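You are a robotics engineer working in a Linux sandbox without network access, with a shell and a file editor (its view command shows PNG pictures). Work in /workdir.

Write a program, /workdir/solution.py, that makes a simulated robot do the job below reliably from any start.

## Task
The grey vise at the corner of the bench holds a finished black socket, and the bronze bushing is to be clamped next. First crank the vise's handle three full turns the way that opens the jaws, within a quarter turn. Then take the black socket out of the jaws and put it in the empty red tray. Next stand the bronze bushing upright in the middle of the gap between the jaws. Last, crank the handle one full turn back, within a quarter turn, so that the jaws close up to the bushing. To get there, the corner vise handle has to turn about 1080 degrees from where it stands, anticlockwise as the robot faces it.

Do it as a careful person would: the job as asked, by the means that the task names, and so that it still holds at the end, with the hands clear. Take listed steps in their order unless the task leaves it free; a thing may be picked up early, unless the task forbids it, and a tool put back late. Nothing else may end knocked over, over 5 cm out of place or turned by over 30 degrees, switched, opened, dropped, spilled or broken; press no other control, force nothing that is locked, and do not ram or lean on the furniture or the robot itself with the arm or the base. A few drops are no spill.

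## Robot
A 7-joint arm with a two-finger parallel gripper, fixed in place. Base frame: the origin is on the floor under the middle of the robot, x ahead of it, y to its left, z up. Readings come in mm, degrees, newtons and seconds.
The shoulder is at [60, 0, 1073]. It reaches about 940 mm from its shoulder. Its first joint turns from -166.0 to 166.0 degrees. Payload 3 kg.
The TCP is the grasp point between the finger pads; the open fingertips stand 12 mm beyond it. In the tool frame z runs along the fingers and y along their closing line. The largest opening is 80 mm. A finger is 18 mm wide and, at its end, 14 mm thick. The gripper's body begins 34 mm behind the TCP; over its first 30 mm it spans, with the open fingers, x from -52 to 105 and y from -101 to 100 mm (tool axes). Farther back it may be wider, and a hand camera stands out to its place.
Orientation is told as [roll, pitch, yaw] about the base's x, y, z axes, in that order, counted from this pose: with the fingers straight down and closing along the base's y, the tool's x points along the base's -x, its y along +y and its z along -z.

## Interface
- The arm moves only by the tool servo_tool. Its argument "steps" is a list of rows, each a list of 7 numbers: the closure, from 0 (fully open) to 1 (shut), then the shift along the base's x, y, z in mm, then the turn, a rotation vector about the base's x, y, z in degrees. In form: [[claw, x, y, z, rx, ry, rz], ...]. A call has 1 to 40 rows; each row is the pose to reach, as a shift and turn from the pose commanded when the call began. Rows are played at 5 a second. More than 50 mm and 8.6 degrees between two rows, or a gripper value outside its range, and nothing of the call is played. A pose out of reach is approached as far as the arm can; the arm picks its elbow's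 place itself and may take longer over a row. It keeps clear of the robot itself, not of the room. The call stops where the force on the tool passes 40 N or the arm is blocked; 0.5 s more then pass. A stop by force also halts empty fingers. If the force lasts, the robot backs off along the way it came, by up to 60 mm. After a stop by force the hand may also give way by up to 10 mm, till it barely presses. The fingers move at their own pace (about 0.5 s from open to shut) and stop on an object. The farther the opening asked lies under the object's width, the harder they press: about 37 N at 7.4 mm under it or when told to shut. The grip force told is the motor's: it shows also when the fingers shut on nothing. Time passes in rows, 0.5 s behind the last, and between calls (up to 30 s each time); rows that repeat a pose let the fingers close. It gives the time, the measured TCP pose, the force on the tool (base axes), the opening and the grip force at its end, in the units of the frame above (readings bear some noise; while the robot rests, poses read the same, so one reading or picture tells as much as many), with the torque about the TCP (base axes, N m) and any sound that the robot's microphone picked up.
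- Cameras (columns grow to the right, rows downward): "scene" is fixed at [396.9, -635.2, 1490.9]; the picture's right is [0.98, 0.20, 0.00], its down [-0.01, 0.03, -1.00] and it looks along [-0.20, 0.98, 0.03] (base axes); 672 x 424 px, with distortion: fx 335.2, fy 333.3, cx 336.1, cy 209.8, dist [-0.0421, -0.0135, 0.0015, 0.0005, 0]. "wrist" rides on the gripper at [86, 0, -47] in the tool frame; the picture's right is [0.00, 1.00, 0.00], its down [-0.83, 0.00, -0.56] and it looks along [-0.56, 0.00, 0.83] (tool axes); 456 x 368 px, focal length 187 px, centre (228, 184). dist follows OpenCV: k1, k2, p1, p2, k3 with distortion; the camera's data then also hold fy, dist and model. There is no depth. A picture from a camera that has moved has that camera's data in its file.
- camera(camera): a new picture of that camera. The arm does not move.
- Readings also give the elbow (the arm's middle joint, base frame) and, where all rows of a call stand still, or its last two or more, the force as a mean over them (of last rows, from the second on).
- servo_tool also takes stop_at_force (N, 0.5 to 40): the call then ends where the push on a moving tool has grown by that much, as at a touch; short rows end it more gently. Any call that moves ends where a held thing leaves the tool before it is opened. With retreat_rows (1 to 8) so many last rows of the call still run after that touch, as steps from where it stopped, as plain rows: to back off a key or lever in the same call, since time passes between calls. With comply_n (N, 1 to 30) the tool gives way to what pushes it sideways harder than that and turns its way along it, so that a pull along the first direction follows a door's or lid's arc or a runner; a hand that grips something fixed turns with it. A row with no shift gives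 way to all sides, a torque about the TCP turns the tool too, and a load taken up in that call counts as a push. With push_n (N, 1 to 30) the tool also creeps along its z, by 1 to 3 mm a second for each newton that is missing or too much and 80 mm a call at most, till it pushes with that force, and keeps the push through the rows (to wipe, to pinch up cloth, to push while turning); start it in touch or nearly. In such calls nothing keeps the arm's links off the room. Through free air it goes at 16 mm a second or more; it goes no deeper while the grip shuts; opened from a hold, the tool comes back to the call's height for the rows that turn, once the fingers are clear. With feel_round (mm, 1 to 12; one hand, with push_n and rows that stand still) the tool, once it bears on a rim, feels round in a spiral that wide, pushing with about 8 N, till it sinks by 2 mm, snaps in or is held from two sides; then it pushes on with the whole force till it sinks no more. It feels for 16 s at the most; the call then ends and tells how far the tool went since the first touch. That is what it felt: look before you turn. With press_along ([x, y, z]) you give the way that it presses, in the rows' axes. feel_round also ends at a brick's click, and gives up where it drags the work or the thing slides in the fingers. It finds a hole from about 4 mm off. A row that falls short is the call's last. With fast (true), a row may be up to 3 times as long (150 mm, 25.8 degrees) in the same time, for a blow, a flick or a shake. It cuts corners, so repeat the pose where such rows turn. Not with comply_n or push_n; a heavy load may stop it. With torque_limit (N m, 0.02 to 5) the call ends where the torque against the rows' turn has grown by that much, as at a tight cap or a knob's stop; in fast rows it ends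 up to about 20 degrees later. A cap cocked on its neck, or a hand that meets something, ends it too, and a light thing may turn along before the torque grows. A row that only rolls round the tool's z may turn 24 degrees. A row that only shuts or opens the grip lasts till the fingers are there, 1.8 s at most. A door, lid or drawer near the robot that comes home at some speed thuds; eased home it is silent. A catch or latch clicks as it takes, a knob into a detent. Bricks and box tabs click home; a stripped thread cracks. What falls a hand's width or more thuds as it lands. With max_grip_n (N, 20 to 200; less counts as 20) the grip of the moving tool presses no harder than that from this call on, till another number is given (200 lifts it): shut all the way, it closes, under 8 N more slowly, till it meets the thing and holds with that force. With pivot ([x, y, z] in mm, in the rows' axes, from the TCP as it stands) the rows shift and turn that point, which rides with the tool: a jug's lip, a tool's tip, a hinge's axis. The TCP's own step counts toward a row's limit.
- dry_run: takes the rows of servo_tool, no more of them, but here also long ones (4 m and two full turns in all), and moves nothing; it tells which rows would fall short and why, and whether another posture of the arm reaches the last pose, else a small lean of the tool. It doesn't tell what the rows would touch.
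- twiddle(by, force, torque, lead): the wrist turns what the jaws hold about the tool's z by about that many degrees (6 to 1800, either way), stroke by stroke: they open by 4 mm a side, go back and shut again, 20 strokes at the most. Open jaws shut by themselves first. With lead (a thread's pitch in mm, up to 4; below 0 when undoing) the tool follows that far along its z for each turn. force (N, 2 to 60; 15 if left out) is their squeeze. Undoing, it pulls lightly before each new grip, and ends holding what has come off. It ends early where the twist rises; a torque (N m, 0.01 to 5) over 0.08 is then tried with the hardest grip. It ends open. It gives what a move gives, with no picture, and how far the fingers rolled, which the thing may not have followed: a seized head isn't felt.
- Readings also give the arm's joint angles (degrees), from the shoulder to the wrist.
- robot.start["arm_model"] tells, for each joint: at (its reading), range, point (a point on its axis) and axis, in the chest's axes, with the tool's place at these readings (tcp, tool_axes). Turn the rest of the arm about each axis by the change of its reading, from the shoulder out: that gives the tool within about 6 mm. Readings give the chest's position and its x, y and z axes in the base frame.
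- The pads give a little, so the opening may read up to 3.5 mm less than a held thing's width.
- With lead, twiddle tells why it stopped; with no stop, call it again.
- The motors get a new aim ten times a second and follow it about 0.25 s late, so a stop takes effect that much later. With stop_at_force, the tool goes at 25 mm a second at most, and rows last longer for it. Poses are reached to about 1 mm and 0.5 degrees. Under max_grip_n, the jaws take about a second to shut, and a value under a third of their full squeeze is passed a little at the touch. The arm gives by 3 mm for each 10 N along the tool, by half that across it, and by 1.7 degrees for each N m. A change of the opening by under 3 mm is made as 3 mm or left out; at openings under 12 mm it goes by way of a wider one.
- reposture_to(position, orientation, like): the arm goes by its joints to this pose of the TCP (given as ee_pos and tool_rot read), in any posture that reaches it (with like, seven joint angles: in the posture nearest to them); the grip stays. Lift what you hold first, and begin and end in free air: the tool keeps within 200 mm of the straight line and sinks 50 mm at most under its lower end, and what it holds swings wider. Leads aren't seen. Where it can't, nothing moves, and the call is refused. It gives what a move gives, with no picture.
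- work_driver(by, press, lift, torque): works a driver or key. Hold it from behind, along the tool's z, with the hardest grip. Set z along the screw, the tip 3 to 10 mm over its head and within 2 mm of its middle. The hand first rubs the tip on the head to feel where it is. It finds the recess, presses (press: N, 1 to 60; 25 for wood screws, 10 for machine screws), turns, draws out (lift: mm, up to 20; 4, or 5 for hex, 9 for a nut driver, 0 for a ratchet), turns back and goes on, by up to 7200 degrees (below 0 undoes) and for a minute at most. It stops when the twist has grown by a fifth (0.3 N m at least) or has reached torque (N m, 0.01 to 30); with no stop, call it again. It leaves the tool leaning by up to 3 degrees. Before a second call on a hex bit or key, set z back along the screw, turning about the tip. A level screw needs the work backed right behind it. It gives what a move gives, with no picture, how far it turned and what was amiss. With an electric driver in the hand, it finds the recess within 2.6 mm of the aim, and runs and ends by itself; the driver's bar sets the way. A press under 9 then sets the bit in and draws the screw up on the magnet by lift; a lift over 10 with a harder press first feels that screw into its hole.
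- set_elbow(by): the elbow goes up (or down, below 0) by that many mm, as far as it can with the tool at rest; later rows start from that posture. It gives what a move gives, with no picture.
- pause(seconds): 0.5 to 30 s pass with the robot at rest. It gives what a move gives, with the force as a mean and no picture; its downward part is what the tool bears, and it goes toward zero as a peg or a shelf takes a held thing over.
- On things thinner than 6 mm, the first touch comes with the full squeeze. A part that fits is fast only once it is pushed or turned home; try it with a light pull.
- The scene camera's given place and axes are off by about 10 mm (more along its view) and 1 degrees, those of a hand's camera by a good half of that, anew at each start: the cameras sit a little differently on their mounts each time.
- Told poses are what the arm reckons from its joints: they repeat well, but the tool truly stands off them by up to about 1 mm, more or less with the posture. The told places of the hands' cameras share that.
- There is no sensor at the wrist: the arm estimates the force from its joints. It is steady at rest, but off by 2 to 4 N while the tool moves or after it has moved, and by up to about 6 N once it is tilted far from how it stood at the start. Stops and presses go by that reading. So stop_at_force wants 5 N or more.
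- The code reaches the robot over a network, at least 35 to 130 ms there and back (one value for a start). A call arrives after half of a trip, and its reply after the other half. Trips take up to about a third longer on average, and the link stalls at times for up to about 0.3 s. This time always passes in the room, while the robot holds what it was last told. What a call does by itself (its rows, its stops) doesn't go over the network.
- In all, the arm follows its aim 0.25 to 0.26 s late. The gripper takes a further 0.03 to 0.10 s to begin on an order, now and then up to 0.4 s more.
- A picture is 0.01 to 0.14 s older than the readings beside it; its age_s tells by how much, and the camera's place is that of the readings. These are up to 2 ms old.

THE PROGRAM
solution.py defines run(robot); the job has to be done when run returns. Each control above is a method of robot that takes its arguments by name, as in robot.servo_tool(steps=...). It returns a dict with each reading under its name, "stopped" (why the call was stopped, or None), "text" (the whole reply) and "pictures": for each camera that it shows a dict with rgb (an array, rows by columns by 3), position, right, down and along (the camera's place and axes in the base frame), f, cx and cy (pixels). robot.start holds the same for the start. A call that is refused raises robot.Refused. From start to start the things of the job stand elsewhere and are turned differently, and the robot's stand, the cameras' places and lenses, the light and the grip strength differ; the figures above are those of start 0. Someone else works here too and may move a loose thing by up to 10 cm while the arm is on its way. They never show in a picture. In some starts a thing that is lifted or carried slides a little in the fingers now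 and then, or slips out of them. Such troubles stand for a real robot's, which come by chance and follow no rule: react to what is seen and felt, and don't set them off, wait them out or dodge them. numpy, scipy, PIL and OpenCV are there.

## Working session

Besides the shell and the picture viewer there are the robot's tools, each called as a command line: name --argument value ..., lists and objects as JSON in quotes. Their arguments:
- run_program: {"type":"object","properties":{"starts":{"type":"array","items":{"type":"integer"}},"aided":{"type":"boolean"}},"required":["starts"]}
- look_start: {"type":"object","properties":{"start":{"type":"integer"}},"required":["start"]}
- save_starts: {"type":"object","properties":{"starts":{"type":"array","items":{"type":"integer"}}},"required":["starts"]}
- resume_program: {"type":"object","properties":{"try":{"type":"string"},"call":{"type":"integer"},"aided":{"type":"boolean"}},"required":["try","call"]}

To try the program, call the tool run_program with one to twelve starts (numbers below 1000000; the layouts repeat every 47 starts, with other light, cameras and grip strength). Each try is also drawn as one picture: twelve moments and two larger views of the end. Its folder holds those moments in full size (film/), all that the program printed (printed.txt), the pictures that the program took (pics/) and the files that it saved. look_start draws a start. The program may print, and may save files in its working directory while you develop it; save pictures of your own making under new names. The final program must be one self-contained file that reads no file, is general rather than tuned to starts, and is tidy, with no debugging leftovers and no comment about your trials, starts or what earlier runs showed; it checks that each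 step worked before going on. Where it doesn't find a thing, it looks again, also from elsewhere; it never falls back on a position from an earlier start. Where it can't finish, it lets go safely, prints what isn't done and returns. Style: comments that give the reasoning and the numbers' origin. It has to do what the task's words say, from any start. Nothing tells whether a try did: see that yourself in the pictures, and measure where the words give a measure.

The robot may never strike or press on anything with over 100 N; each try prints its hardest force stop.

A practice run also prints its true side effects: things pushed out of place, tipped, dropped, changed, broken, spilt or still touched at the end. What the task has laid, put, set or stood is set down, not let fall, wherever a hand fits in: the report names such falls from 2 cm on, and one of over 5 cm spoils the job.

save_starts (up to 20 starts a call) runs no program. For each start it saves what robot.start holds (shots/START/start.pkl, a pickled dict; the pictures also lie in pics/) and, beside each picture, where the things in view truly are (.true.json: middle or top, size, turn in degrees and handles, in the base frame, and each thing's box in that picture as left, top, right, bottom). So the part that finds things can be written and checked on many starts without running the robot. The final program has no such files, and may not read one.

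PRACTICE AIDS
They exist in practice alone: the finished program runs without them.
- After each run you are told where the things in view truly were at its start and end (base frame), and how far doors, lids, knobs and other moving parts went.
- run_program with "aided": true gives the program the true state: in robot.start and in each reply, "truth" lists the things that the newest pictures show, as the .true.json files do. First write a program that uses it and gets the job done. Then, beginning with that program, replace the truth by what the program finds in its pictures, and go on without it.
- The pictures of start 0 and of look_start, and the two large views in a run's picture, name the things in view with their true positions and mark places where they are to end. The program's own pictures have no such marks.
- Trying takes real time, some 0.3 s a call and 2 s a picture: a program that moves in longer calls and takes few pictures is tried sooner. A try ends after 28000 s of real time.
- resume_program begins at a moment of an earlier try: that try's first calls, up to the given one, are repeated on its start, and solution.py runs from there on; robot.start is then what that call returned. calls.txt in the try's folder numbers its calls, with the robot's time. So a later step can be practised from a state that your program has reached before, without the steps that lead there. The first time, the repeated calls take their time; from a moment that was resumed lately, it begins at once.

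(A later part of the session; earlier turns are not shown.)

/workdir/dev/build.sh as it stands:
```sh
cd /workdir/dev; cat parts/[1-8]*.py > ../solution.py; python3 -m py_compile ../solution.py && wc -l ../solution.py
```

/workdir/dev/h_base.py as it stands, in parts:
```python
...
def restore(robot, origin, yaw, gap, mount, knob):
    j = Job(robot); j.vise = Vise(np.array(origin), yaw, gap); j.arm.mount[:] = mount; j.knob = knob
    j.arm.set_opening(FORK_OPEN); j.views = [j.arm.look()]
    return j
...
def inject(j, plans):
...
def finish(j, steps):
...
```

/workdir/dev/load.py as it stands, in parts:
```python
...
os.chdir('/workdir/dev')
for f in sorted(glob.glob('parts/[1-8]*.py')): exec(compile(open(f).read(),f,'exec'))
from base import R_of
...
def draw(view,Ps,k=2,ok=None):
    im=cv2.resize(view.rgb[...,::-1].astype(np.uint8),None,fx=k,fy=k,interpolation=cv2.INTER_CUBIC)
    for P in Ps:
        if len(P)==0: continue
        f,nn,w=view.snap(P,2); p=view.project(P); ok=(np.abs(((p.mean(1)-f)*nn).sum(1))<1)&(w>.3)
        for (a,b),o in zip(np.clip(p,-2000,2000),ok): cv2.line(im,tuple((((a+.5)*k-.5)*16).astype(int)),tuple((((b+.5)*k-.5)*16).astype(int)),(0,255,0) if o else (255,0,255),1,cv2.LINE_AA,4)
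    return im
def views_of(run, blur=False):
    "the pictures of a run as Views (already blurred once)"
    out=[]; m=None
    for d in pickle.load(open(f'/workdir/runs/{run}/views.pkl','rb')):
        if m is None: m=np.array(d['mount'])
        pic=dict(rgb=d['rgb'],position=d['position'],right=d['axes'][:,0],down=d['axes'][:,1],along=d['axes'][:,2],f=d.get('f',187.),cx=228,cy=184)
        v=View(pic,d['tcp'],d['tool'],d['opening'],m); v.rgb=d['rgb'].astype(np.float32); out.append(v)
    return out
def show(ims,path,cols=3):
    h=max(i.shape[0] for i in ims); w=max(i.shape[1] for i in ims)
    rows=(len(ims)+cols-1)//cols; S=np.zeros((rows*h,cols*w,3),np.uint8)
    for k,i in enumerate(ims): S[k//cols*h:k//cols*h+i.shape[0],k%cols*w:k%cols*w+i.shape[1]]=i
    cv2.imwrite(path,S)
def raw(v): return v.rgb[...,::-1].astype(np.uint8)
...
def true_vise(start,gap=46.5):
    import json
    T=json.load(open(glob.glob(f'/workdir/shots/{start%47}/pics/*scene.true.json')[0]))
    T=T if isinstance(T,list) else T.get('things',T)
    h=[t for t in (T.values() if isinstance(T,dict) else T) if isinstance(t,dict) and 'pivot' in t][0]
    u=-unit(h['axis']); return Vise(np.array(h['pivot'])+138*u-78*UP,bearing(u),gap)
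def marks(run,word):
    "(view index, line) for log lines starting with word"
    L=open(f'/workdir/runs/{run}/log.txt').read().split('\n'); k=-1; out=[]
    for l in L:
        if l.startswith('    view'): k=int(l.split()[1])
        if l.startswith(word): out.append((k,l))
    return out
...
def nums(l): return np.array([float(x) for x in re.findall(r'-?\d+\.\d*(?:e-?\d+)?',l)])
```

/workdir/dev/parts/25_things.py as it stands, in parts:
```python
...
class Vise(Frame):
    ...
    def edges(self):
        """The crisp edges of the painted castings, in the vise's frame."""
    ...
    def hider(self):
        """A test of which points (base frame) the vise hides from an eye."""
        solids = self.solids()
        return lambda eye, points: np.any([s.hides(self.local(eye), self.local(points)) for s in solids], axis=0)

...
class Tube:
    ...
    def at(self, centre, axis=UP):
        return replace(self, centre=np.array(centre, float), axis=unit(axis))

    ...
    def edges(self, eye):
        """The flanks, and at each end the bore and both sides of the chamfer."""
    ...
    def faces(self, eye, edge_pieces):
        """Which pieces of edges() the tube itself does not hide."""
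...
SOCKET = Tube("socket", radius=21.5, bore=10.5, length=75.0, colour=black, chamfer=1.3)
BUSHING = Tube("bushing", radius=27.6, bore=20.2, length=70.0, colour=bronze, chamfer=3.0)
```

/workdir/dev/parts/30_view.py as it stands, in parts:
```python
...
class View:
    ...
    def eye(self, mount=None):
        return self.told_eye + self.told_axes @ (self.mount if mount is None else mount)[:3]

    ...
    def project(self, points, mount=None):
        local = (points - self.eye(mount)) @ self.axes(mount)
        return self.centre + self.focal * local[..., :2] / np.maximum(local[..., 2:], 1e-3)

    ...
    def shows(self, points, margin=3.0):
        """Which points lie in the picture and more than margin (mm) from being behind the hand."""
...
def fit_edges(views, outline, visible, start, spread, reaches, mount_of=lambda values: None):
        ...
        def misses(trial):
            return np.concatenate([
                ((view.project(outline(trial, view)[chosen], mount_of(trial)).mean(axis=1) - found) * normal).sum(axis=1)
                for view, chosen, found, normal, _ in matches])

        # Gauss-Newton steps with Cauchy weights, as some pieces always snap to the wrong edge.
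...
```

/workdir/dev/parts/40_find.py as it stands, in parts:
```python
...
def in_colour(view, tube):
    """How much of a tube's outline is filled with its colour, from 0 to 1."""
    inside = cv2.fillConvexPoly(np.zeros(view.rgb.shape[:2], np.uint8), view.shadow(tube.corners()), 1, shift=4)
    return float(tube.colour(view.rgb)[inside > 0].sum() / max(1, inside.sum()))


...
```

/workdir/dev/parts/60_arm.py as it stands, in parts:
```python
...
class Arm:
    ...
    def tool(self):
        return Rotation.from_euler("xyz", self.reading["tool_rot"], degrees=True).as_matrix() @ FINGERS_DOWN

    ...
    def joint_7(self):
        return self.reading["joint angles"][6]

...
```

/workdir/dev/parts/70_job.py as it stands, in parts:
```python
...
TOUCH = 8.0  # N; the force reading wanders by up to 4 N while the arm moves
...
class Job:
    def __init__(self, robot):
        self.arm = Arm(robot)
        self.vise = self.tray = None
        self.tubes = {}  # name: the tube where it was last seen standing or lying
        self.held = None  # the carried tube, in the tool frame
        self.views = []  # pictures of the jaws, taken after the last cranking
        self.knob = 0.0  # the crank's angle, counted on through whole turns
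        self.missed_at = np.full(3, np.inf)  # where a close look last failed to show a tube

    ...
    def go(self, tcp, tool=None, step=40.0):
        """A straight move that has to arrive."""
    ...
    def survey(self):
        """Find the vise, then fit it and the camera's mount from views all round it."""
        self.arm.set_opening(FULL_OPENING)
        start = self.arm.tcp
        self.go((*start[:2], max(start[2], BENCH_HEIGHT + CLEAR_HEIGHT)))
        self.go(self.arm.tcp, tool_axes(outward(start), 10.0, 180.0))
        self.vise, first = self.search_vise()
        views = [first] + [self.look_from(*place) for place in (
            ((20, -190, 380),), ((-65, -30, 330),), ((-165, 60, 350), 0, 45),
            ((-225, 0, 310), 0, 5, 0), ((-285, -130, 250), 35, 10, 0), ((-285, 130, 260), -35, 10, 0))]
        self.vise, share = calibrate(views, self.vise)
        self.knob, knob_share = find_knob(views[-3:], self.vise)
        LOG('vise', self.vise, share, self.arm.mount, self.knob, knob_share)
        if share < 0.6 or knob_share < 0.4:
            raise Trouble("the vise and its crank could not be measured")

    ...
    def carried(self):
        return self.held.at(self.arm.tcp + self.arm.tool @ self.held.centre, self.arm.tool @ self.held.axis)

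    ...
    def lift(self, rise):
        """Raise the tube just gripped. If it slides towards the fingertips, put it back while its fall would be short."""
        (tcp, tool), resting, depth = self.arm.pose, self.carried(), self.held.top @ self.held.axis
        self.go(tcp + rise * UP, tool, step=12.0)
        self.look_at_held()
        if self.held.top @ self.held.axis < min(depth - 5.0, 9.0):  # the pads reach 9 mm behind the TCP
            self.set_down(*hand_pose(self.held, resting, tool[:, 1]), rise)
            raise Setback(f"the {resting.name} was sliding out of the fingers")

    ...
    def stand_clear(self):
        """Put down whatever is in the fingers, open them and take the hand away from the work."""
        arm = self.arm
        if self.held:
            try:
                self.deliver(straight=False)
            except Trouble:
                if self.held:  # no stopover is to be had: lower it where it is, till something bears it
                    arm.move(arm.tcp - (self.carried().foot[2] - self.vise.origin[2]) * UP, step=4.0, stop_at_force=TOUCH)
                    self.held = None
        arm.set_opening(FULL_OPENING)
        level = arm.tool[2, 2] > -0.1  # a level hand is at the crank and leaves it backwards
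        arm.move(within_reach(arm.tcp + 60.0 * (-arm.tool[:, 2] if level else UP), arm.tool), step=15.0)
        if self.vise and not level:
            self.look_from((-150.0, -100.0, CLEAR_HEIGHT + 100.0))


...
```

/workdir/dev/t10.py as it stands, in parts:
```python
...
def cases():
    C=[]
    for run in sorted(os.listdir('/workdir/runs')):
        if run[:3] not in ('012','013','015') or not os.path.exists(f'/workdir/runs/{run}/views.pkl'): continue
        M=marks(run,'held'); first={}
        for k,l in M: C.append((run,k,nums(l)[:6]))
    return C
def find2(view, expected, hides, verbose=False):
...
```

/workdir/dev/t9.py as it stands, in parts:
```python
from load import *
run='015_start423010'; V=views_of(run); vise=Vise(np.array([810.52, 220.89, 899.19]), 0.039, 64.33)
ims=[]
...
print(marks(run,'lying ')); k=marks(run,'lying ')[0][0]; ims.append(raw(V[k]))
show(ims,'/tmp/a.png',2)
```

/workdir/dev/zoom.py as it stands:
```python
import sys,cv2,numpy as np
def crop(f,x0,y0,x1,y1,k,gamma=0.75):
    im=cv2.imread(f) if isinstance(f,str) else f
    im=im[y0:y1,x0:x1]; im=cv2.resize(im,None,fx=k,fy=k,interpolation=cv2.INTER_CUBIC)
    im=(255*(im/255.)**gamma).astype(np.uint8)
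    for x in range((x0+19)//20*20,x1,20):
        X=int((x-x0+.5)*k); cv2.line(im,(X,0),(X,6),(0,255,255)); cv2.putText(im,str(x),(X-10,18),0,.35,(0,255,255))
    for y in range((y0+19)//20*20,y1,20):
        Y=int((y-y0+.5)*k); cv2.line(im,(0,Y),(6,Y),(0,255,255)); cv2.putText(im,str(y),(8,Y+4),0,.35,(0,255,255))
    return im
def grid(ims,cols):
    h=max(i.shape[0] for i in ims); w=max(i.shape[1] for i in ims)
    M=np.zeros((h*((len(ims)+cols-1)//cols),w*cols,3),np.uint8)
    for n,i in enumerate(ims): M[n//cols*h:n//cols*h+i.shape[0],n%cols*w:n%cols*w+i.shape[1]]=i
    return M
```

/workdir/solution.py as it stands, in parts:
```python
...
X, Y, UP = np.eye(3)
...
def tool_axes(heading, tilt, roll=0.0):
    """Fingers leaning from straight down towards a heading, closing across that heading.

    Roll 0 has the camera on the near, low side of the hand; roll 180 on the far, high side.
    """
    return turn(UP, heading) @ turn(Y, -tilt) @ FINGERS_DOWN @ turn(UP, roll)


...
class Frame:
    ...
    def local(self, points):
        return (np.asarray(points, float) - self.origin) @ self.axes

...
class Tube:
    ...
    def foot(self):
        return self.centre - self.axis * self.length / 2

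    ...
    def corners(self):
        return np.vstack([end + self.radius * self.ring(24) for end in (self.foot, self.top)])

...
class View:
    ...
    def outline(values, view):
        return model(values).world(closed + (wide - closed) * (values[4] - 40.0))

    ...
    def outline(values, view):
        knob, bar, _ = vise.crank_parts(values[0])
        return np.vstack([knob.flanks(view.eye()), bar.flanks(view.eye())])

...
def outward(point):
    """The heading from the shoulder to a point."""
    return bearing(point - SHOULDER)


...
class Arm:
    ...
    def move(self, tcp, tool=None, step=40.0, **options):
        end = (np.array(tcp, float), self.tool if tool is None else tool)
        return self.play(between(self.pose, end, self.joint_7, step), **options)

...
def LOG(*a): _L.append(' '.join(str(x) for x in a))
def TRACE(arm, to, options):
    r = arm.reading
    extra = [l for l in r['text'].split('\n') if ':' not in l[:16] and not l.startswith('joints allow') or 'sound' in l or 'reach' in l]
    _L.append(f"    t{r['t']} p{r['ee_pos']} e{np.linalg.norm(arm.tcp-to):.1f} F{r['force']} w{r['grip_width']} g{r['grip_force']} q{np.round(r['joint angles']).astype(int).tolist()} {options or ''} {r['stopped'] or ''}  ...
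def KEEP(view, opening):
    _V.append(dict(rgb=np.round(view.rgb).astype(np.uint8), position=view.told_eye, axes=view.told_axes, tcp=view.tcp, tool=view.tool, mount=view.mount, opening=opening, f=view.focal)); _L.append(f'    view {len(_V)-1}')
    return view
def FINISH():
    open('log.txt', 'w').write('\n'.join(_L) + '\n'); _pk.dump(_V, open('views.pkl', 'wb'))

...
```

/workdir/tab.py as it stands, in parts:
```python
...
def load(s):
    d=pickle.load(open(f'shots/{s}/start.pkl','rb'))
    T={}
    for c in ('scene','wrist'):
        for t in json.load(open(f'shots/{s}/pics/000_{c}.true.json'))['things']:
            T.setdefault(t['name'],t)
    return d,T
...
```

```bash
cd /workdir/dev; python3 - <<'E'
from load import *
from collections import defaultdict
G=defaultdict(list)
for s in range(47):
    d=pickle.load(open(f'/workdir/shots/{s}/start.pkl','rb'))
    try: v=true_vise(s); o=tuple((v.origin[:2]/5).round().astype(int)*5)+(round(v.yaw),)
    except Exception as e: o=None
    G[(tuple(int(x) for x in np.round(np.array(d['ee_pos'])/10)*10),tuple(int(x) for x in np.round(d['tool_rot'])),tuple(int(x) for x in np.round(np.array(d['joint angles'])/3)*3),str(o).replace('np.int64',''))].append(s)
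for k,v in G.items(): print(k,v)
E
```

```text
((-40, 480, 1240), (0, 0, 0), (48, -18, 45, 108, 12, 87, 93), '((420), (730), 45)') [0]
((460, -240, 1280), (0, 0, 0), (-27, -15, -3, 105, 0, 90, -30), '((730), (-420), -45)') [1]
((370, -200, 1230), (0, 0, 0), (-27, -33, -3, 129, -3, 87, -30), '((860), (170), 0)') [2]
((350, 190, 1250), (0, 0, 0), (24, -36, 6, 126, 3, 90, 30), '((420), (730), 45)') [3]
((270, 320, 1280), (0, 0, 0), (51, -30, 3, 117, 3, 93, 54), '((420), (730), 45)') [4]
((50, 420, 1230), (0, 0, 0), (66, -27, 21, 120, 9, 84, 84), '((420), (730), 45)') [5]
((400, 230, 1180), (0, 0, 0), (30, -27, 3, 129, 0, 78, 33), '((420), (730), 45)') [6]
((450, -30, 1280), (0, 0, 0), (-3, -30, 0, 117, 0, 93, -3), '((860), (220), 0)') [7]
((360, 360, 1230), (0, 0, 0), (48, -18, 3, 114, 0, 84, 51), '((455), (765), 45)') [8]
((460, -120, 1270), (0, 0, 0), (-12, -24, -3, 114, 0, 90, -15), '((730), (-420), -45)') [9]
((460, 70, 1280), (0, 0, 0), (3, -24, 3, 114, 3, 93, 9), '((810), (220), 0)') [10]
((510, 170, 1270), (0, 0, 0), (18, -12, 3, 105, 0, 90, 21), '((420), (730), 45)') [11]
((360, 150, 1250), (0, 0, 0), (18, -39, 6, 129, 3, 90, 24), '((810), (220), 0)') [12]
((330, -210, 1270), (0, 0, 0), (-30, -36, -6, 123, -3, 93, -33), '((730), (-420), -45)') [13]
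((390, -290, 1290), (0, 0, 0), (-21, -21, -15, 108, -6, 93, -36), '((730), (-420), -45)') [14]
((310, 270, 1190), (0, 0, 0), (45, -36, 3, 135, 3, 81, 45), '((810), (220), 0)') [15]
((540, 120, 1260), (0, 0, 0), (12, -12, 3, 102, 0, 87, 12), '((455), (765), 45)') [16]
((330, -230, 1290), (0, 0, 0), (-27, -36, -9, 120, -6, 96, -36), '((730), (-420), -45)') [17]
((370, -250, 1270), (0, 0, 0), (-27, -27, -9, 117, -3, 90, -36), '((810), (220), 0)') [18]
((310, 430, 1200), (0, 0, 0), (57, -12, 3, 114, 0, 78, 60), '((810), (220), 0)') [19]
((220, 440, 1190), (0, 0, 0), (69, -15, 0, 117, 0, 78, 69), '((420), (730), 45)') [20]
((500, -70, 1280), (0, 0, 0), (-6, -18, -3, 108, 0, 90, -9), '((810), (220), 0)') [21]
((160, -430, 1260), (0, 0, 0), (-72, -21, -3, 114, 0, 87, -75), '((730), (-420), -45)') [22]
((340, 250, 1280), (0, 0, 0), (36, -30, 6, 117, 3, 93, 39), '((420), (730), 45)') [23]
((80, 470, 1220), (0, 0, 0), (63, -18, 21, 114, 6, 81, 81), '((420), (730), 45)') [24]
((-60, 440, 1220), (0, 0, 0), (75, -21, 24, 117, 9, 84, 99), '((420), (730), 45)') [25]
((90, 500, 1250), (0, 0, 0), (63, -12, 21, 105, 3, 87, 84), '((420), (730), 45)') [26]
((50, 540, 1210), (0, 0, 0), (75, -6, 15, 102, 0, 81, 90), '((420), (730), 45)') [27]
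((100, -440, 1230), (0, 0, 0), (-81, -21, -3, 117, 0, 84, -84), '((730), (-420), -45)') [28]
((420, -140, 1210), (0, 0, 0), (-15, -30, -3, 129, -3, 81, -18), '((810), (220), 0)') [29]
((210, 330, 1250), (0, 0, 0), (63, -33, 0, 126, 0, 90, 63), '((420), (730), 45)') [30]
((60, 410, 1200), (0, 0, 0), (63, -30, 21, 126, 9, 81, 81), '((420), (730), 45)') [31]
((400, 190, 1200), (0, 0, 0), (24, -30, 3, 129, 0, 81, 27), '((860), (170), 0)') [32]
((370, -270, 1290), (0, 0, 0), (-24, -24, -12, 111, -6, 93, -36), '((730), (-420), -45)') [33]
((290, 260, 1230), (0, 0, 0), (42, -39, 6, 132, 3, 87, 45), '((455), (765), 45)') [34]
((520, -180, 1240), (0, 0, 0), (-18, -12, -3, 108, 0, 84, -21), '((730), (-420), -45)') [35]
((490, -10, 1230), (0, 0, 0), (0, -24, 0, 120, 0, 84, 0), '((730), (-420), -45)') [36]
((390, 50, 1260), (0, 0, 0), (0, -39, 6, 126, 3, 93, 3), '((860), (170), 0)') [37]
((480, 0, 1220), (0, 0, 0), (0, -27, 0, 123, 0, 81, 0), '((810), (220), 0)') [38]
((420, 170, 1250), (0, 0, 0), (21, -27, 3, 120, 3, 87, 24), '((420), (730), 45)') [39]
((430, 190, 1240), (0, 0, 0), (24, -24, 3, 117, 0, 87, 27), '((420), (730), 45)') [40]
((500, -220, 1190), (0, 0, 0), (0, -15, -24, 117, -6, 78, -21), '((860), (170), 0)') [41]
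((550, 20, 1200), (0, 0, 0), (3, -12, 0, 114, 0, 78, 3), '((730), (-420), -45)') [42]
((370, 190, 1280), (0, 0, 0), (24, -33, 6, 120, 3, 93, 27), '((810), (220), 0)') [43]
((510, 200, 1180), (0, 0, 0), (24, -12, 0, 117, 0, 78, 24), '((490), (730), 45)') [44]
((270, 400, 1230), (0, 0, 0), (60, -18, 3, 117, 0, 84, 60), '((420), (730), 45)') [45]
((440, 260, 1240), (0, 0, 0), (33, -18, 3, 114, 0, 84, 33), '((420), (730), 45)') [46]
```

```bash
cd /workdir/dev; cat > parts/05_head.py <<'E'
"""Swap the socket in the corner vise for the bronze bushing.

The wrist camera finds the vise, and the fit of a model to its edges also measures how the camera
sits on the hand. Then the hand
  1. walks the crank's knob three turns anticlockwise,
  2. stands the socket in the red tray,
  3. stands the bushing on the slide, midway between the jaws,
  4. walks the knob one turn back.
The crank is checked by the knob's angle and by the gap of the jaws, and each tube by a new look
once it has been let go. Every place comes from this run's pictures; the constants are the sizes of
the things and of the robot. Lengths are in mm, angles in degrees, forces in newtons.
"""
E
sed -i 's/parts\/\[1-8\]/parts\/[0-8]/' load.py
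cat > build.py <<'E'
"build.py [harness files]: with no argument the clean final program, else a debug build"
import glob,re,sys,ast,os,py_compile
os.chdir('/workdir/dev')
debug=len(sys.argv)>1
files=[f for f in sorted(glob.glob('parts/*.py')) if debug or 'debug' not in f]+[a for a in sys.argv[1:] if a!='debug']
s=''.join(open(f).read() for f in files)
if not debug:
    s=re.sub(r'^ *(LOG|TRACE|FINISH)\(.*\n','',s,flags=re.M)
    s=re.sub(r'KEEP\((.*), self\.opening\)\n',r'\1\n',s)
    s=re.sub(r'\n{4,}','\n\n\n',s).rstrip('\n')+'\n'
    assert not re.search(r'LOG|TRACE|KEEP|FINISH',s)
    tree=ast.parse(s)
    loads={n.id for n in ast.walk(tree) if isinstance(n,ast.Name) and isinstance(n.ctx,ast.Load)}|{n.attr for n in ast.walk(tree) if isinstance(n,ast.Attribute) and isinstance(n.ctx,ast.Load)}
    for n in ast.walk(tree):
        names=[n.name] if isinstance(n,(ast.FunctionDef,ast.ClassDef)) else [n.id] if isinstance(n,ast.Name) and isinstance(n.ctx,ast.Store) else [a.asname or a.name for a in n.names] if isinstance(n,(ast.Import,ast.ImportFrom)) else [n.attr] if isinstance(n,ast.Attribute) and isinstance(n.ctx,ast.Store) else []
        for x in names:
            if x not in loads and x not in('_','run','__init__'): print('unused',x,n.lineno)
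        if isinstance(n,ast.FunctionDef):
            L={m.id for m in ast.walk(n) if isinstance(m,ast.Name) and isinstance(m.ctx,ast.Load)}
            for m in ast.walk(n):
                if isinstance(m,ast.Name) and isinstance(m.ctx,ast.Store) and m.id not in L and m.id!='_': print('unused local',m.id,m.lineno)
    for k,l in enumerate(s.split('\n'),1):
        if len(l)>120: print('long',k,len(l))
open('../solution.py','w').write(s); py_compile.compile('../solution.py',doraise=True); print(s.count('\n'),'lines','debug' if debug else 'clean')
E
python3 - <<'E'
def sub(p,a,b):
    s=open(p).read(); assert s.count(a)==1,(p,a,s.count(a)); open(p,'w').write(s.replace(a,b))
p='/workdir/dev/parts/70_job.py'
sub(p,'''        self.go(self.arm.tcp, tool_axes(outward(start), 10.0, 180.0))
''','''        self.arm.move(self.arm.tcp, tool_axes(outward(start), 10.0, 180.0))  # the sweep makes up any shortfall
''')
E
rm build.sh; python3 build.py
```

```text
long 469 121
long 1392 122
long 1506 122
1529 lines clean
```

```bash
cd /workdir/dev; sed -n '469p;1392p;1506p' ../solution.py; python3 - <<'E'
def sub(p,a,b):
    s=open(p).read(); assert s.count(a)==1,(p,a,s.count(a)); open(p,'w').write(s.replace(a,b))
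sub('parts/30_view.py','''            return np.concatenate([
                ((view.project(outline(trial, view)[chosen], mount_of(trial)).mean(axis=1) - found) * normal).sum(axis=1)
                for view, chosen, found, normal, _ in matches])
''','''            return np.concatenate([
                ((view.project(outline(trial, view)[chosen], mount_of(trial)).mean(axis=1) - found) * normal).sum(1)
                for view, chosen, found, normal, _ in matches])
''')
p='parts/70_job.py'
sub(p,'''"""Raise the tube just gripped. If it slides towards the fingertips, put it back while its fall would be short."""''','''"""Raise the tube just gripped. If it slides out to the fingertips, put it back rather than carry it."""''')
sub(p,'''                    arm.move(arm.tcp - (self.carried().foot[2] - self.vise.origin[2]) * UP, step=4.0, stop_at_force=TOUCH)
''','''                    above_bench = self.vise.local(self.carried().corners())[:, 2].min()
                    arm.move(arm.tcp - (above_bench + 5.0) * UP, step=4.0, stop_at_force=TOUCH)
''')
E
cat > h2.py <<'E'
def run(robot):
    j = restore(robot, [810.52, 220.89, 899.19], 0.039, 64.33, [-3.39, -1.73, 9.78, 0.26, 0.02, 0.14], 1079.92)
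    inject(j, {'socket': [('slip', 15.), ('slide', 5., 8., np.array([-50., 60, 0]))],
               'bushing': [('slip', 18.), ('slip', 36.), ('slide', 6., -12.)]})
    finish(j, [j.unload_socket, j.load_bushing])
E
python3 build.py; python3 build.py h_base.py h2.py
```

```text
                ((view.project(outline(trial, view)[chosen], mount_of(trial)).mean(axis=1) - found) * normal).sum(axis=1)
        """Raise the tube just gripped. If it slides towards the fingertips, put it back while its fall would be short."""
                    arm.move(arm.tcp - (self.carried().foot[2] - self.vise.origin[2]) * UP, step=4.0, stop_at_force=TOUCH)
1530 lines clean
1614 lines debug
```

resume_program --try "013_start423010" --call 74

```text
start 423010: the program ran to its end; ended at 348 s after 93 calls; force stops 0; side effects: none; picture: runs/016_start423010/film.png
truly, at the start (base frame, mm): corner vise handle middle [662.0, 220.0, 962.0], turned to 2790.0 degrees (shut 0.0, open 5760.0); impact socket middle [785.0, 220.0, 1035.0], turned 0.0 degrees; scrap tray top [900.0, -80.0, 904.0], turned 90.0 degrees; bronze bushing middle [833.0, 76.0, 935.0], turned -102.0 degrees; corner vise jaw middle [761.0, 220.0, 999.0], slid to 46.5 (shut 0.0, open 96.0)
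truly, at the end (base frame, mm): corner vise handle middle [644.0, 220.0, 962.0], turned to 3869.7 degrees (shut 0.0, open 5760.0); impact socket middle [887.0, -80.0, 941.0], turned -8.0 degrees; scrap tray top [900.0, -80.0, 904.0], turned 90.0 degrees; bronze bushing middle [778.0, 221.0, 1033.0], turned 178.0 degrees; corner vise jaws top [788.0, 220.0, 1000.0], turned 0.0 degrees; corner vise jaw middle [743.0, 220.0, 999.0], slid to 64.5 (shut 0.0, open 96.0)
truly, parts that move: corner vise handle turns from 0 (shut) to 5760 (open) degrees: 2790 at the start, 2790 to 3869.7 on the way, 3869.7 at the end; corner vise jaw slides from 0 (shut) to 96 (open) mm: 46.5 at the start, 46.5 to 64.5 on the way, 64.5 at the end
pick socket [-42.94  -0.31 135.82] [0. 0. 1.] ('slip', 15.0)
injected: drop at [-42.72  -0.86 113.72]
pick bushing [  22.1  -144.43   35.18] [0. 0. 1.] ('slip', 18.0)
injected: drop at [  21.78 -144.02   18.61]
Trying again: the bushing was sliding out of the fingers.
pick bushing [  22.67 -143.4    35.14] [0. 0. 1.] ('slip', 36.0)
injected: drop at [  22.31 -143.53   35.81]
Trying again: the bushing slipped out of the fingers.
pick bushing [   5.53 -130.43   35.07] [0. 0. 1.] ('slide', 6.0, -12.0)
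finished
```

```bash
cd /workdir/runs; ls | tail -1; grep -v '^    ' 016*/log.txt | cut -c1-160
```

```text
016_start423010
tray Tray(origin=array([898.39, -79.45, 899.19]), yaw=np.float64(-1.0))
standing bushing 0.826530612244898 [  21.84 -143.7     0.06]
standing socket 0.7872340425531915 [-42.94  -0.31  98.32]
located socket [ 767.58  220.55 1035.01] [-42.94  -0.31  98.32]
### pick socket [-42.94  -0.31 135.82] [0. 0. 1.] ('slip', 15.0)
plan [ 7.77  0.   18.  ] [-0.3   0.   -0.95] [ 769.58  220.55 1054.51] [ 0.3   0.   -0.95] [-0.  1.  0.]
pick [ 767.58  220.55 1035.01] [ 766.13  220.3  1035.71] 0.9387755102040817
### injected: drop at [-42.72  -0.86 113.72]
held [ 7.77  0.   18.  ] [-0.3   0.   -0.95] (array([10.95,  0.47, 17.04]), array([-0.28,  0.01, -0.96]))
held [10.95  0.47 17.04] [-0.28  0.01 -0.96] (array([14.53, -0.  , 28.06]), array([-0.3 , -0.01, -0.95]))
tray again Tray(origin=array([898.39, -79.45, 899.19]), yaw=np.float64(-1.0)) Tray(origin=array([900.14, -78.91, 899.19]), yaw=np.float64(180.0))
deliver [  72.67 -300.13    4.  ] [888.92 -79.74 971.8 ] [ 0.29 -0.04 -0.95] [ 0.13  0.99 -0.01]
set down [-0.22 -0.16  4.3 ] stopped in row 7: the force on the tool changed by as much as was asked; the commanded pose now lies on the row's line, as far alon
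tray Tray(origin=array([898.18, -78.96, 899.19]), yaw=np.float64(-1.0))
standing socket 0.7777777777777778 [  76.12 -300.2     4.09]
located socket [886.85 -79.26 940.78] [  76.12 -300.2     4.09]
standing bushing 0.9166666666666666 [  22.1  -144.43    0.18]
located bushing [832.72  76.48 934.37] [  22.1  -144.43    0.18]
### pick bushing [  22.1  -144.43   35.18] [0. 0. 1.] ('slip', 18.0)
plan [ 2.95  0.   16.74] [-0.17  0.   -0.98] [832.72  76.48 951.37] [ 0.07  0.16 -0.98] [-0.92  0.38  0.  ]
pick [832.72  76.48 934.37] [832.67  76.54 934.82] 0.898876404494382
### injected: drop at [  21.78 -144.02   18.61]
held [ 2.95  0.   16.74] [-0.17  0.   -0.98] (array([ 7.1 ,  0.37, 34.96]), array([-0.17, -0.  , -0.99]))
set down [-0.02 -0.18 -0.45] stopped in row 11: the force on the tool changed by as much as was asked; the commanded pose now lies on the row's line, as far alo
standing bushing 0.875 [  22.67 -143.4     0.14]
located bushing [833.29  77.51 934.33] [  22.67 -143.4     0.14]
### pick bushing [  22.67 -143.4    35.14] [0. 0. 1.] ('slip', 36.0)
plan [ 2.95  0.   16.74] [-0.17  0.   -0.98] [833.29  77.51 951.33] [ 0.07  0.16 -0.98] [-0.92  0.38  0.  ]
pick [833.29  77.51 934.33] [833.12  77.41 934.68] 0.9213483146067416
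### injected: drop at [  22.31 -143.53   35.81]
standing bushing 0.7916666666666666 [   5.53 -130.43    0.07]
located bushing [816.14  90.47 934.26] [   5.53 -130.43    0.07]
### pick bushing [   5.53 -130.43   35.07] [0. 0. 1.] ('slide', 6.0, -12.0)
plan [ 2.95  0.   16.74] [-0.17  0.   -0.98] [816.14  90.47 957.26] [ 0.    0.37 -0.93] [-1.  0. -0.]
pick [816.14  90.47 934.26] [816.31  90.49 934.25] 0.8636363636363636
held [ 2.95  0.   16.74] [-0.17  0.   -0.98] (array([ 8.13, -0.17, 20.83]), array([-0.37, -0.  , -0.93]))
held [ 8.13 -0.17 20.83] [-0.37 -0.   -0.93] (array([ 8.6 ,  0.39, 21.12]), array([-0.38, -0.  , -0.93]))
deliver [-32.17  -0.    98.  ] [ 778.15  221.14 1054.55] [ 0.37 -0.   -0.93] [-0.  1. -0.]
set down [0.15 0.36 0.35] stopped in row 10: the force on the tool changed by as much as was asked; the commanded pose now lies on the row's line, as far along 
standing bushing 0.9305555555555556 [-32.66   0.98  98.41]
located bushing [ 777.86  221.85 1032.6 ] [-32.66   0.98  98.41]
### finished
```

```bash
cd /workdir/dev; python3 - <<'E'
from t10 import *
run='016_start423010'; V=views_of(run); vise=Vise(np.array([810.52, 220.89, 899.19]), 0.039, 64.33); ims=[]
M=marks(run,'held'); n=nums(M[0][1])
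for k,l in M[:2]:
    v=V[k]; h=SOCKET.at(v.tcp+v.tool@n[:3],v.tool@n[3:6]); F,sh=find2(v,h,vise.hider())
    print([(round(float((f.centre-h.centre)[2])),round(s,2),round(g),round(m,2)) for f,s,g,m in F], (sh.centre-h.centre).round(1))
    for t in (max(F,key=lambda f:f[1])[0], h.at(h.centre-15.7*UP,h.axis)):
        P=t.edges(v.eye()); P=P[t.faces(v.eye(),P)&v.shows(P).all(1)]; ims.append(draw(v,[P],2)[200:736,200:720])
show(ims,'/tmp/a.png',2)
E
```

```text
[(0, 0.68, -600, -0.03), (-20, 0.48, 3242, 0.23), (-1, 0.62, -338, -0.02), (-1, 0.53, -576, -0.03), (-4, 0.68, 869, 0.05), (-9, 0.59, 1763, 0.1), (-11, 0.71, 2267, 0.14), (-15, 0.7, 2609, 0.17), (-16, 0.59, 2800, 0.19), (-24, 0.43, 3270, 0.25), (-26, 0.41, 3187, 0.25)] [ -2.1  -0.  -20.8]
[(0, 0.55, -920, -0.04), (-25, 0.4, 2685, 0.22), (1, 0.65, -899, -0.04), (0, 0.53, -790, -0.04), (-5, 0.35, 753, 0.04), (-10, 0.72, 1570, 0.09), (-12, 0.87, 1807, 0.11), (-14, 0.77, 2027, 0.13), (-16, 0.55, 2367, 0.16), (-22, 0.37, 2596, 0.21), (-26, 0.32, 2057, 0.16)] [  3.8  -0.1 -25.9]
```

View /tmp/a.png

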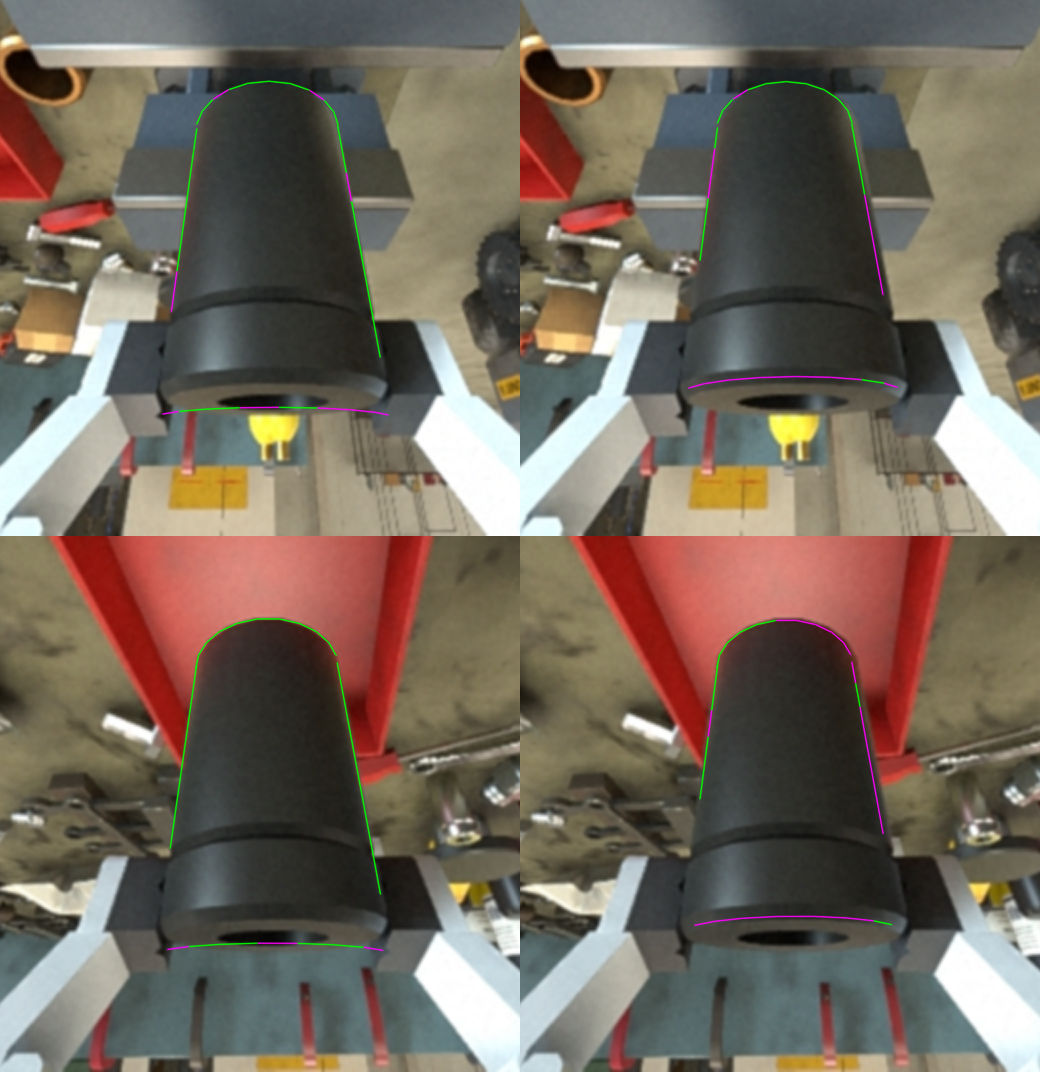

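```bash
cd /workdir/dev; cat > t11.py <<'E'
from t10 import *
def job2(c):
    run,k,n,name,true=c; V=views_of(run); v=V[k]; T=SOCKET if name=='socket' else BUSHING
    l=marks(run,'vise')
    vise=Vise(np.array([810.52, 220.89, 899.19]), 0.039, 64.33) if not l else Vise(nums(l[0][1].replace('float64',''))[:3],nums(l[0][1].replace('float64',''))[3],64.4)
    h=T.at(v.tcp+v.tool@n[:3],v.tool@n[3:6]); F,sh=find2(v,h,vise.hider())
    return name,true,[((f.centre-h.centre)[2],np.linalg.norm((f.foot-h.foot)[:2]),s,in_colour(v,f)) for f,s,g,m in F]
C=[]
for run in sorted(os.listdir('/workdir/runs')):
    if run[:3] not in ('012','013'): continue
    D=pickle.load(open(f'/workdir/runs/{run}/views.pkl','rb')); first={}
    for k,l in marks(run,'held'):
        name='socket' if D[k]['opening']<48 else 'bushing'; first.setdefault(name,nums(l)[:6]); C.append((run,k,first[name],name,0))
for run,tr in (('015_start423010',(-25,-25,-30)),('016_start423010',(-15.7,-15.7,-18.6))):
    M=marks(run,'held')
    for i in range(3): C.append((run,M[i][0],nums(M[0 if i<2 else 2][1])[:6],'socket' if i<2 else 'bushing',tr[i]))
R=Pool(2).map(job2,C)
for w in (0,.3,.5,.8):
  for m in (.05,.1):
    out=''
    for nm in ('socket','bushing'):
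        E=[];S=[]
        for name,true,F in R:
            if name!=nm: continue
            sc=[f[2]+w*f[3] for f in F]; b=F[0] if sc[0]>max(sc)-m else F[int(np.argmax(sc))]
            (S if true else E).append((round(b[0]-true,1),round(b[1],1)))
        E=np.abs(E); out+=f' {nm}: still max dz {E[:,0].max():.1f} lat {E[:,1].max():.1f} n>3 {(E.max(1)>3).sum()}/{len(E)} slid err {[float(s[0]) for s in S]}'
    print(w,m,out)
E
python3 t11.py
```

```text
0 0.05  socket: still max dz 1.9 lat 2.4 n>3 0/23 slid err [0.4, -3.3, 15.7, 4.2] bushing: still max dz 1.0 lat 6.2 n>3 2/30 slid err [0.2, -0.1]
0 0.1  socket: still max dz 1.9 lat 2.4 n>3 0/23 slid err [0.4, -3.3, 15.7, 4.2] bushing: still max dz 1.0 lat 6.2 n>3 2/30 slid err [0.2, -0.1]
0.3 0.05  socket: still max dz 1.9 lat 2.4 n>3 0/23 slid err [0.4, -3.3, 1.0, 4.2] bushing: still max dz 1.0 lat 6.2 n>3 2/30 slid err [0.2, -0.1]
0.3 0.1  socket: still max dz 1.9 lat 2.4 n>3 0/23 slid err [0.4, -3.3, 15.7, 4.2] bushing: still max dz 1.0 lat 6.2 n>3 2/30 slid err [0.2, -0.1]
0.5 0.05  socket: still max dz 1.9 lat 2.4 n>3 0/23 slid err [0.4, -3.3, 1.0, 4.2] bushing: still max dz 1.0 lat 6.2 n>3 2/30 slid err [0.2, -0.1]
0.5 0.1  socket: still max dz 1.9 lat 2.4 n>3 0/23 slid err [0.4, -3.3, 1.0, 4.2] bushing: still max dz 1.0 lat 6.2 n>3 2/30 slid err [0.2, -0.1]
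0.8 0.05  socket: still max dz 1.9 lat 2.4 n>3 0/23 slid err [0.4, -3.3, 1.0, 4.2] bushing: still max dz 1.0 lat 6.2 n>3 2/30 slid err [0.2, -0.1]
0.8 0.1  socket: still max dz 1.9 lat 2.4 n>3 0/23 slid err [0.4, -3.3, 1.0, 4.2] bushing: still max dz 1.0 lat 6.2 n>3 2/30 slid err [0.2, -0.1]
```

```bash
cd /workdir/dev; cat >> t11.py <<'E'
for c,(name,true,F) in zip(C,R):
    if name=='bushing' and not true and max(f[1] for f in F[:1])>2: print(c[0],c[1],np.round(F[:4],2).tolist()); print([l[:150] for k,l in marks(c[0],'held')][-2:], [l[:60] for k,l in marks(c[0],'set down')][-1:], [l for k,l in marks(c[0],'located bush')][1:2])
E
python3 t11.py | tail -n +9
```

```text
012_start5 20 [[-0.68, 5.95, 0.77, 0.86], [-2.16, 9.67, 0.44, 0.86], [-1.35, 8.29, 0.55, 0.85], [1.13, 8.97, 0.28, 0.76]]
['held [ 3.47  0.28 17.94] [-0.22 -0.   -0.98] (array([-3.93, -0.16, 22.44]), array([-0.27,  0.  , -0.96]))', 'held [-3.93 -0.16 22.44] [-0.27  0.   -0.96] (array([-3.09, -0.54, 20.55]), array([-0.24,  0.  , -0.97]))'] ['set down [-0.26  0.56 -0.39] stopped in row 10: the force on'] ['located bushing [551.28 621.11 936.2 ] [  18.76 -170.25   -0.02]']
012_start5 21 [[-0.55, 6.17, 0.9, 0.92], [-0.76, 6.26, 0.83, 0.93], [-0.56, 7.79, 0.44, 0.88], [-0.67, 6.2, 0.84, 0.92]]
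['held [ 3.47  0.28 17.94] [-0.22 -0.   -0.98] (array([-3.93, -0.16, 22.44]), array([-0.27,  0.  , -0.96]))', 'held [-3.93 -0.16 22.44] [-0.27  0.   -0.96] (array([-3.09, -0.54, 20.55]), array([-0.24,  0.  , -0.97]))'] ['set down [-0.26  0.56 -0.39] stopped in row 10: the force on'] ['located bushing [551.28 621.11 936.2 ] [  18.76 -170.25   -0.02]']
```

```bash
cd /workdir/runs; grep -v '^    view' 012_start5/log.txt | sed -n '/^located socket/,$p' | sed -n '/located bushing/,/set down/p' | cut -c1-200 | tail -32; cat 012_start5/printed.txt
```

```text
held [ 3.47  0.28 17.94] [-0.22 -0.   -0.98] (array([-3.93, -0.16, 22.44]), array([-0.27,  0.  , -0.96]))
    t246.5 p[533.9, 591.0, 1156.6] e1.4 F[0.1, -0.4, -4.6] w54.1 g43.5 q[39, 44, 20, 45, -2, 88, -66]   
    t249.4 p[387.2, 698.1, 1157.0] e0.8 F[0.9, -0.5, -4.9] w54.1 g44.2 q[61, 34, 8, 62, -11, 70, 24]   
    t250.4 p[388.0, 698.7, 1156.7] e0.2 F[0.5, -0.9, -5.3] w54.1 g44.6 q[61, 34, 8, 61, -11, 71, 24]   
held [-3.93 -0.16 22.44] [-0.27  0.   -0.96] (array([-3.09, -0.54, 20.55]), array([-0.24,  0.  , -0.97]))
    t251.6 p[389.1, 700.1, 1145.7] e0.4 F[-0.1, -1.2, -5.6] w54.1 g43.8 q[61, 35, 8, 61, -11, 71, 24]   
    t256.0 p[388.4, 700.1, 1059.2] e0.5 F[0.5, -1.1, -5.4] w54.1 g44.1 q[60, 36, 8, 73, -11, 59, 26] {'stop_at_force': 10.0}  
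    t258.6 p[388.6, 700.6, 1053.0] e11.6 F[-0.3, -1.3, -2.1] w54.1 g44.0 q[60, 36, 8, 73, -11, 58, 26] {'stop_at_force': 8.0} stopped in row 10: the force on the tool changed by as much as was asked; 
set down [-0.26  0.56 -0.39] stopped in row 10: the force on the tool changed by as much as was asked; the commanded pose now lies on the row's line, as far along as the tool got [-0.3, -1.3, -2.1]
located bushing [ 394.41  705.44 1034.63] [-32.28   0.38  98.41]
    t274.9 p[212.5, 522.0, 1251.2] e0.7 F[1.1, -1.7, 0.3] w80.0 g0.1 q[46, -22, 27, 124, -8, 45, -146]   
    t278.4 p[212.5, 522.5, 1251.2] e0.3 F[2.6, -1.5, -0.4] w80.0 g0.0 q[91, -24, -9, 139, -122, 46, -53] reposture  
    t280.6 p[212.5, 522.4, 979.0] e0.7 F[1.5, -0.3, 0.0] w80.0 g0.3 q[89, 7, -3, 148, -136, 71, -17]   
    t281.9 p[211.7, 521.7, 1040.1] e1.0 F[0.7, 0.4, -1.1] w80.0 g0.0 q[88, -3, -3, 149, -135, 65, -24]   
knob 1080.018336019279 0.2558493447425576 0.6477272727272727
    t287.1 p[237.1, 545.8, 910.5] e1.0 F[1.5, 0.1, -0.2] w46.0 g0.1 q[92, 22, -8, 140, -139, 74, -10]   
    t290.3 p[275.4, 585.6, 911.2] e0.4 F[2.0, -0.1, -0.4] w46.0 g0.1 q[88, 26, -9, 132, -142, 70, -10] {'stop_at_force': 15.0}  
    t296.9 p[242.6, 620.4, 931.4] e0.7 F[2.8, -2.6, -1.0] w22.5 g0.6 q[85, 26, -2, 127, -138, 69, 28]   
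    t303.1 p[241.5, 620.5, 931.3] e0.6 F[1.3, -0.1, -0.3] w46.4 g0.1 q[106, 28, -23, 126, -134, 63, -146]   
    t311.3 p[312.0, 554.1, 1027.0] e0.5 F[0.2, 0.6, 0.9] w22.5 g0.1 q[85, 7, -13, 138, -147, 58, 28]   
    t317.8 p[312.4, 554.4, 1027.3] e0.2 F[1.3, 0.1, -1.3] w46.4 g0.2 q[94, 7, -22, 138, -148, 58, -151]   
    t324.6 p[280.5, 589.3, 911.2] e0.4 F[2.9, -1.1, -0.5] w22.6 g1.1 q[86, 26, -7, 131, -143, 69, -11]   
    t329.2 p[241.6, 551.0, 911.7] e0.5 F[0.8, -1.1, -1.5] w46.4 g0.0 q[88, 22, -5, 139, -140, 74, -11]   
    t330.4 p[215.9, 525.9, 979.4] e0.4 F[1.5, 0.7, -1.5] w46.4 g0.1 q[89, 8, -4, 147, -137, 70, -17]   
    t331.7 p[216.2, 525.5, 1039.1] e0.7 F[-0.1, 0.2, -1.4] w46.4 g0.1 q[88, -2, -4, 148, -136, 64, -24]   
knob 720.4526156898095 0.5991201102697516 0.6590909090909091
    t336.0 p[212.7, 523.2, 1251.7] e0.7 F[1.2, -0.2, -1.8] w46.4 g0.1 q[88, -24, -6, 139, -122, 44, -53]   
    t339.2 p[213.2, 522.5, 1251.1] e0.5 F[0.6, -1.4, 0.6] w46.4 g0.1 q[61, -20, 15, 124, -17, 46, -140] reposture  
    t341.5 p[352.0, 662.6, 1152.8] e0.6 F[0.6, -1.6, -1.0] w46.4 g0.1 q[56, 14, 13, 99, -27, 37, -140]   
    t343.4 p[485.8, 626.5, 1194.4] e1.0 F[0.5, 0.2, 0.2] w46.4 g0.1 q[45, 19, 14, 88, -17, 40, -159]   
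gap 58.05644977112214 58.106602996507974 0.9436619718309859 720.5991201102697
located bushing [ 398.23  709.66 1034.59] [-26.59   0.66  98.37]
Done.
```

```bash
cd /workdir/runs; grep -v '^    view' 012_start5/log.txt | sed -n '/^located socket/,$p' | sed -n '/located bushing/,/^held/p' | cut -c1-220 | head -16; cd ../dev; python3 - <<'E'
from load import *
run='012_start5'; V=views_of(run); print(truth:=None)
k=[k for k,l in marks(run,'pick')][-1]
show([cv2.resize(raw(V[i]),None,fx=1.4,fy=1.4) for i in (k,20)],'/tmp/a.png',2)
import json
print([t for t in json.load(open(glob.glob('/workdir/shots/5/pics/*scene.true.json')[0]))['things'] if 'bush' in t['name']])
E
```

```text
located bushing [551.28 621.11 936.2 ] [  18.76 -170.25   -0.02]
    t228.8 p[510.5, 574.9, 1171.1] e0.9 F[0.9, -1.0, -0.6] w79.8 g0.0 q[23, 16, 32, 98, -22, 35, -159]   
    t232.8 p[510.8, 575.3, 1171.3] e0.5 F[0.6, 0.6, 0.0] w79.8 g0.1 q[35, 34, 23, 59, -1, 84, -66]   
    t236.1 p[551.3, 621.3, 1015.8] e0.4 F[-0.9, -0.1, 0.4] w79.8 g0.0 q[38, 52, 21, 51, -5, 74, -67]   
pick [551.28 621.11 936.2 ] [552.6  615.92 936.23]
    t237.3 p[551.9, 615.5, 987.9] e0.9 F[0.9, 0.2, 1.7] w79.8 g0.0 q[38, 50, 19, 58, -3, 69, -69]   
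    t240.5 p[553.5, 615.7, 954.3] e1.4 F[0.5, 0.8, 2.5] w79.8 g0.1 q[38, 52, 18, 60, -3, 65, -69] {'stop_at_force': 10.0}  
    t243.4 p[552.5, 616.1, 983.5] e1.3 F[0.3, -0.5, -5.2] w54.1 g43.9 q[38, 51, 19, 58, -3, 68, -68]   
held [ 3.47  0.28 17.94] [-0.22 -0.   -0.98] (array([-3.93, -0.16, 22.44]), array([-0.27,  0.  , -0.96]))
located bushing [ 394.41  705.44 1034.63] [-32.28   0.38  98.41]
    t274.9 p[212.5, 522.0, 1251.2] e0.7 F[1.1, -1.7, 0.3] w80.0 g0.1 q[46, -22, 27, 124, -8, 45, -146]   
    t278.4 p[212.5, 522.5, 1251.2] e0.3 F[2.6, -1.5, -0.4] w80.0 g0.0 q[91, -24, -9, 139, -122, 46, -53] reposture  
    t280.6 p[212.5, 522.4, 979.0] e0.7 F[1.5, -0.3, 0.0] w80.0 g0.3 q[89, 7, -3, 148, -136, 71, -17]   
    t281.9 p[211.7, 521.7, 1040.1] e1.0 F[0.7, 0.4, -1.1] w80.0 g0.0 q[88, -3, -3, 149, -135, 65, -24]   
knob 1080.018336019279 0.2558493447425576 0.6477272727272727
    t287.1 p[237.1, 545.8, 910.5] e1.0 F[1.5, 0.1, -0.2] w46.0 g0.1 q[92, 22, -8, 140, -139, 74, -10]   
None
[{'name': 'bronze bushing', 'centre': [552.0, 622.0, 935.0], 'size': [56.0, 56.0, 70.0], 'yaw': 45.0, 'tilt': 0, 'foot_top_z': [900.0, 970.0], 'box': [230, 358, 271, 396]}]
```

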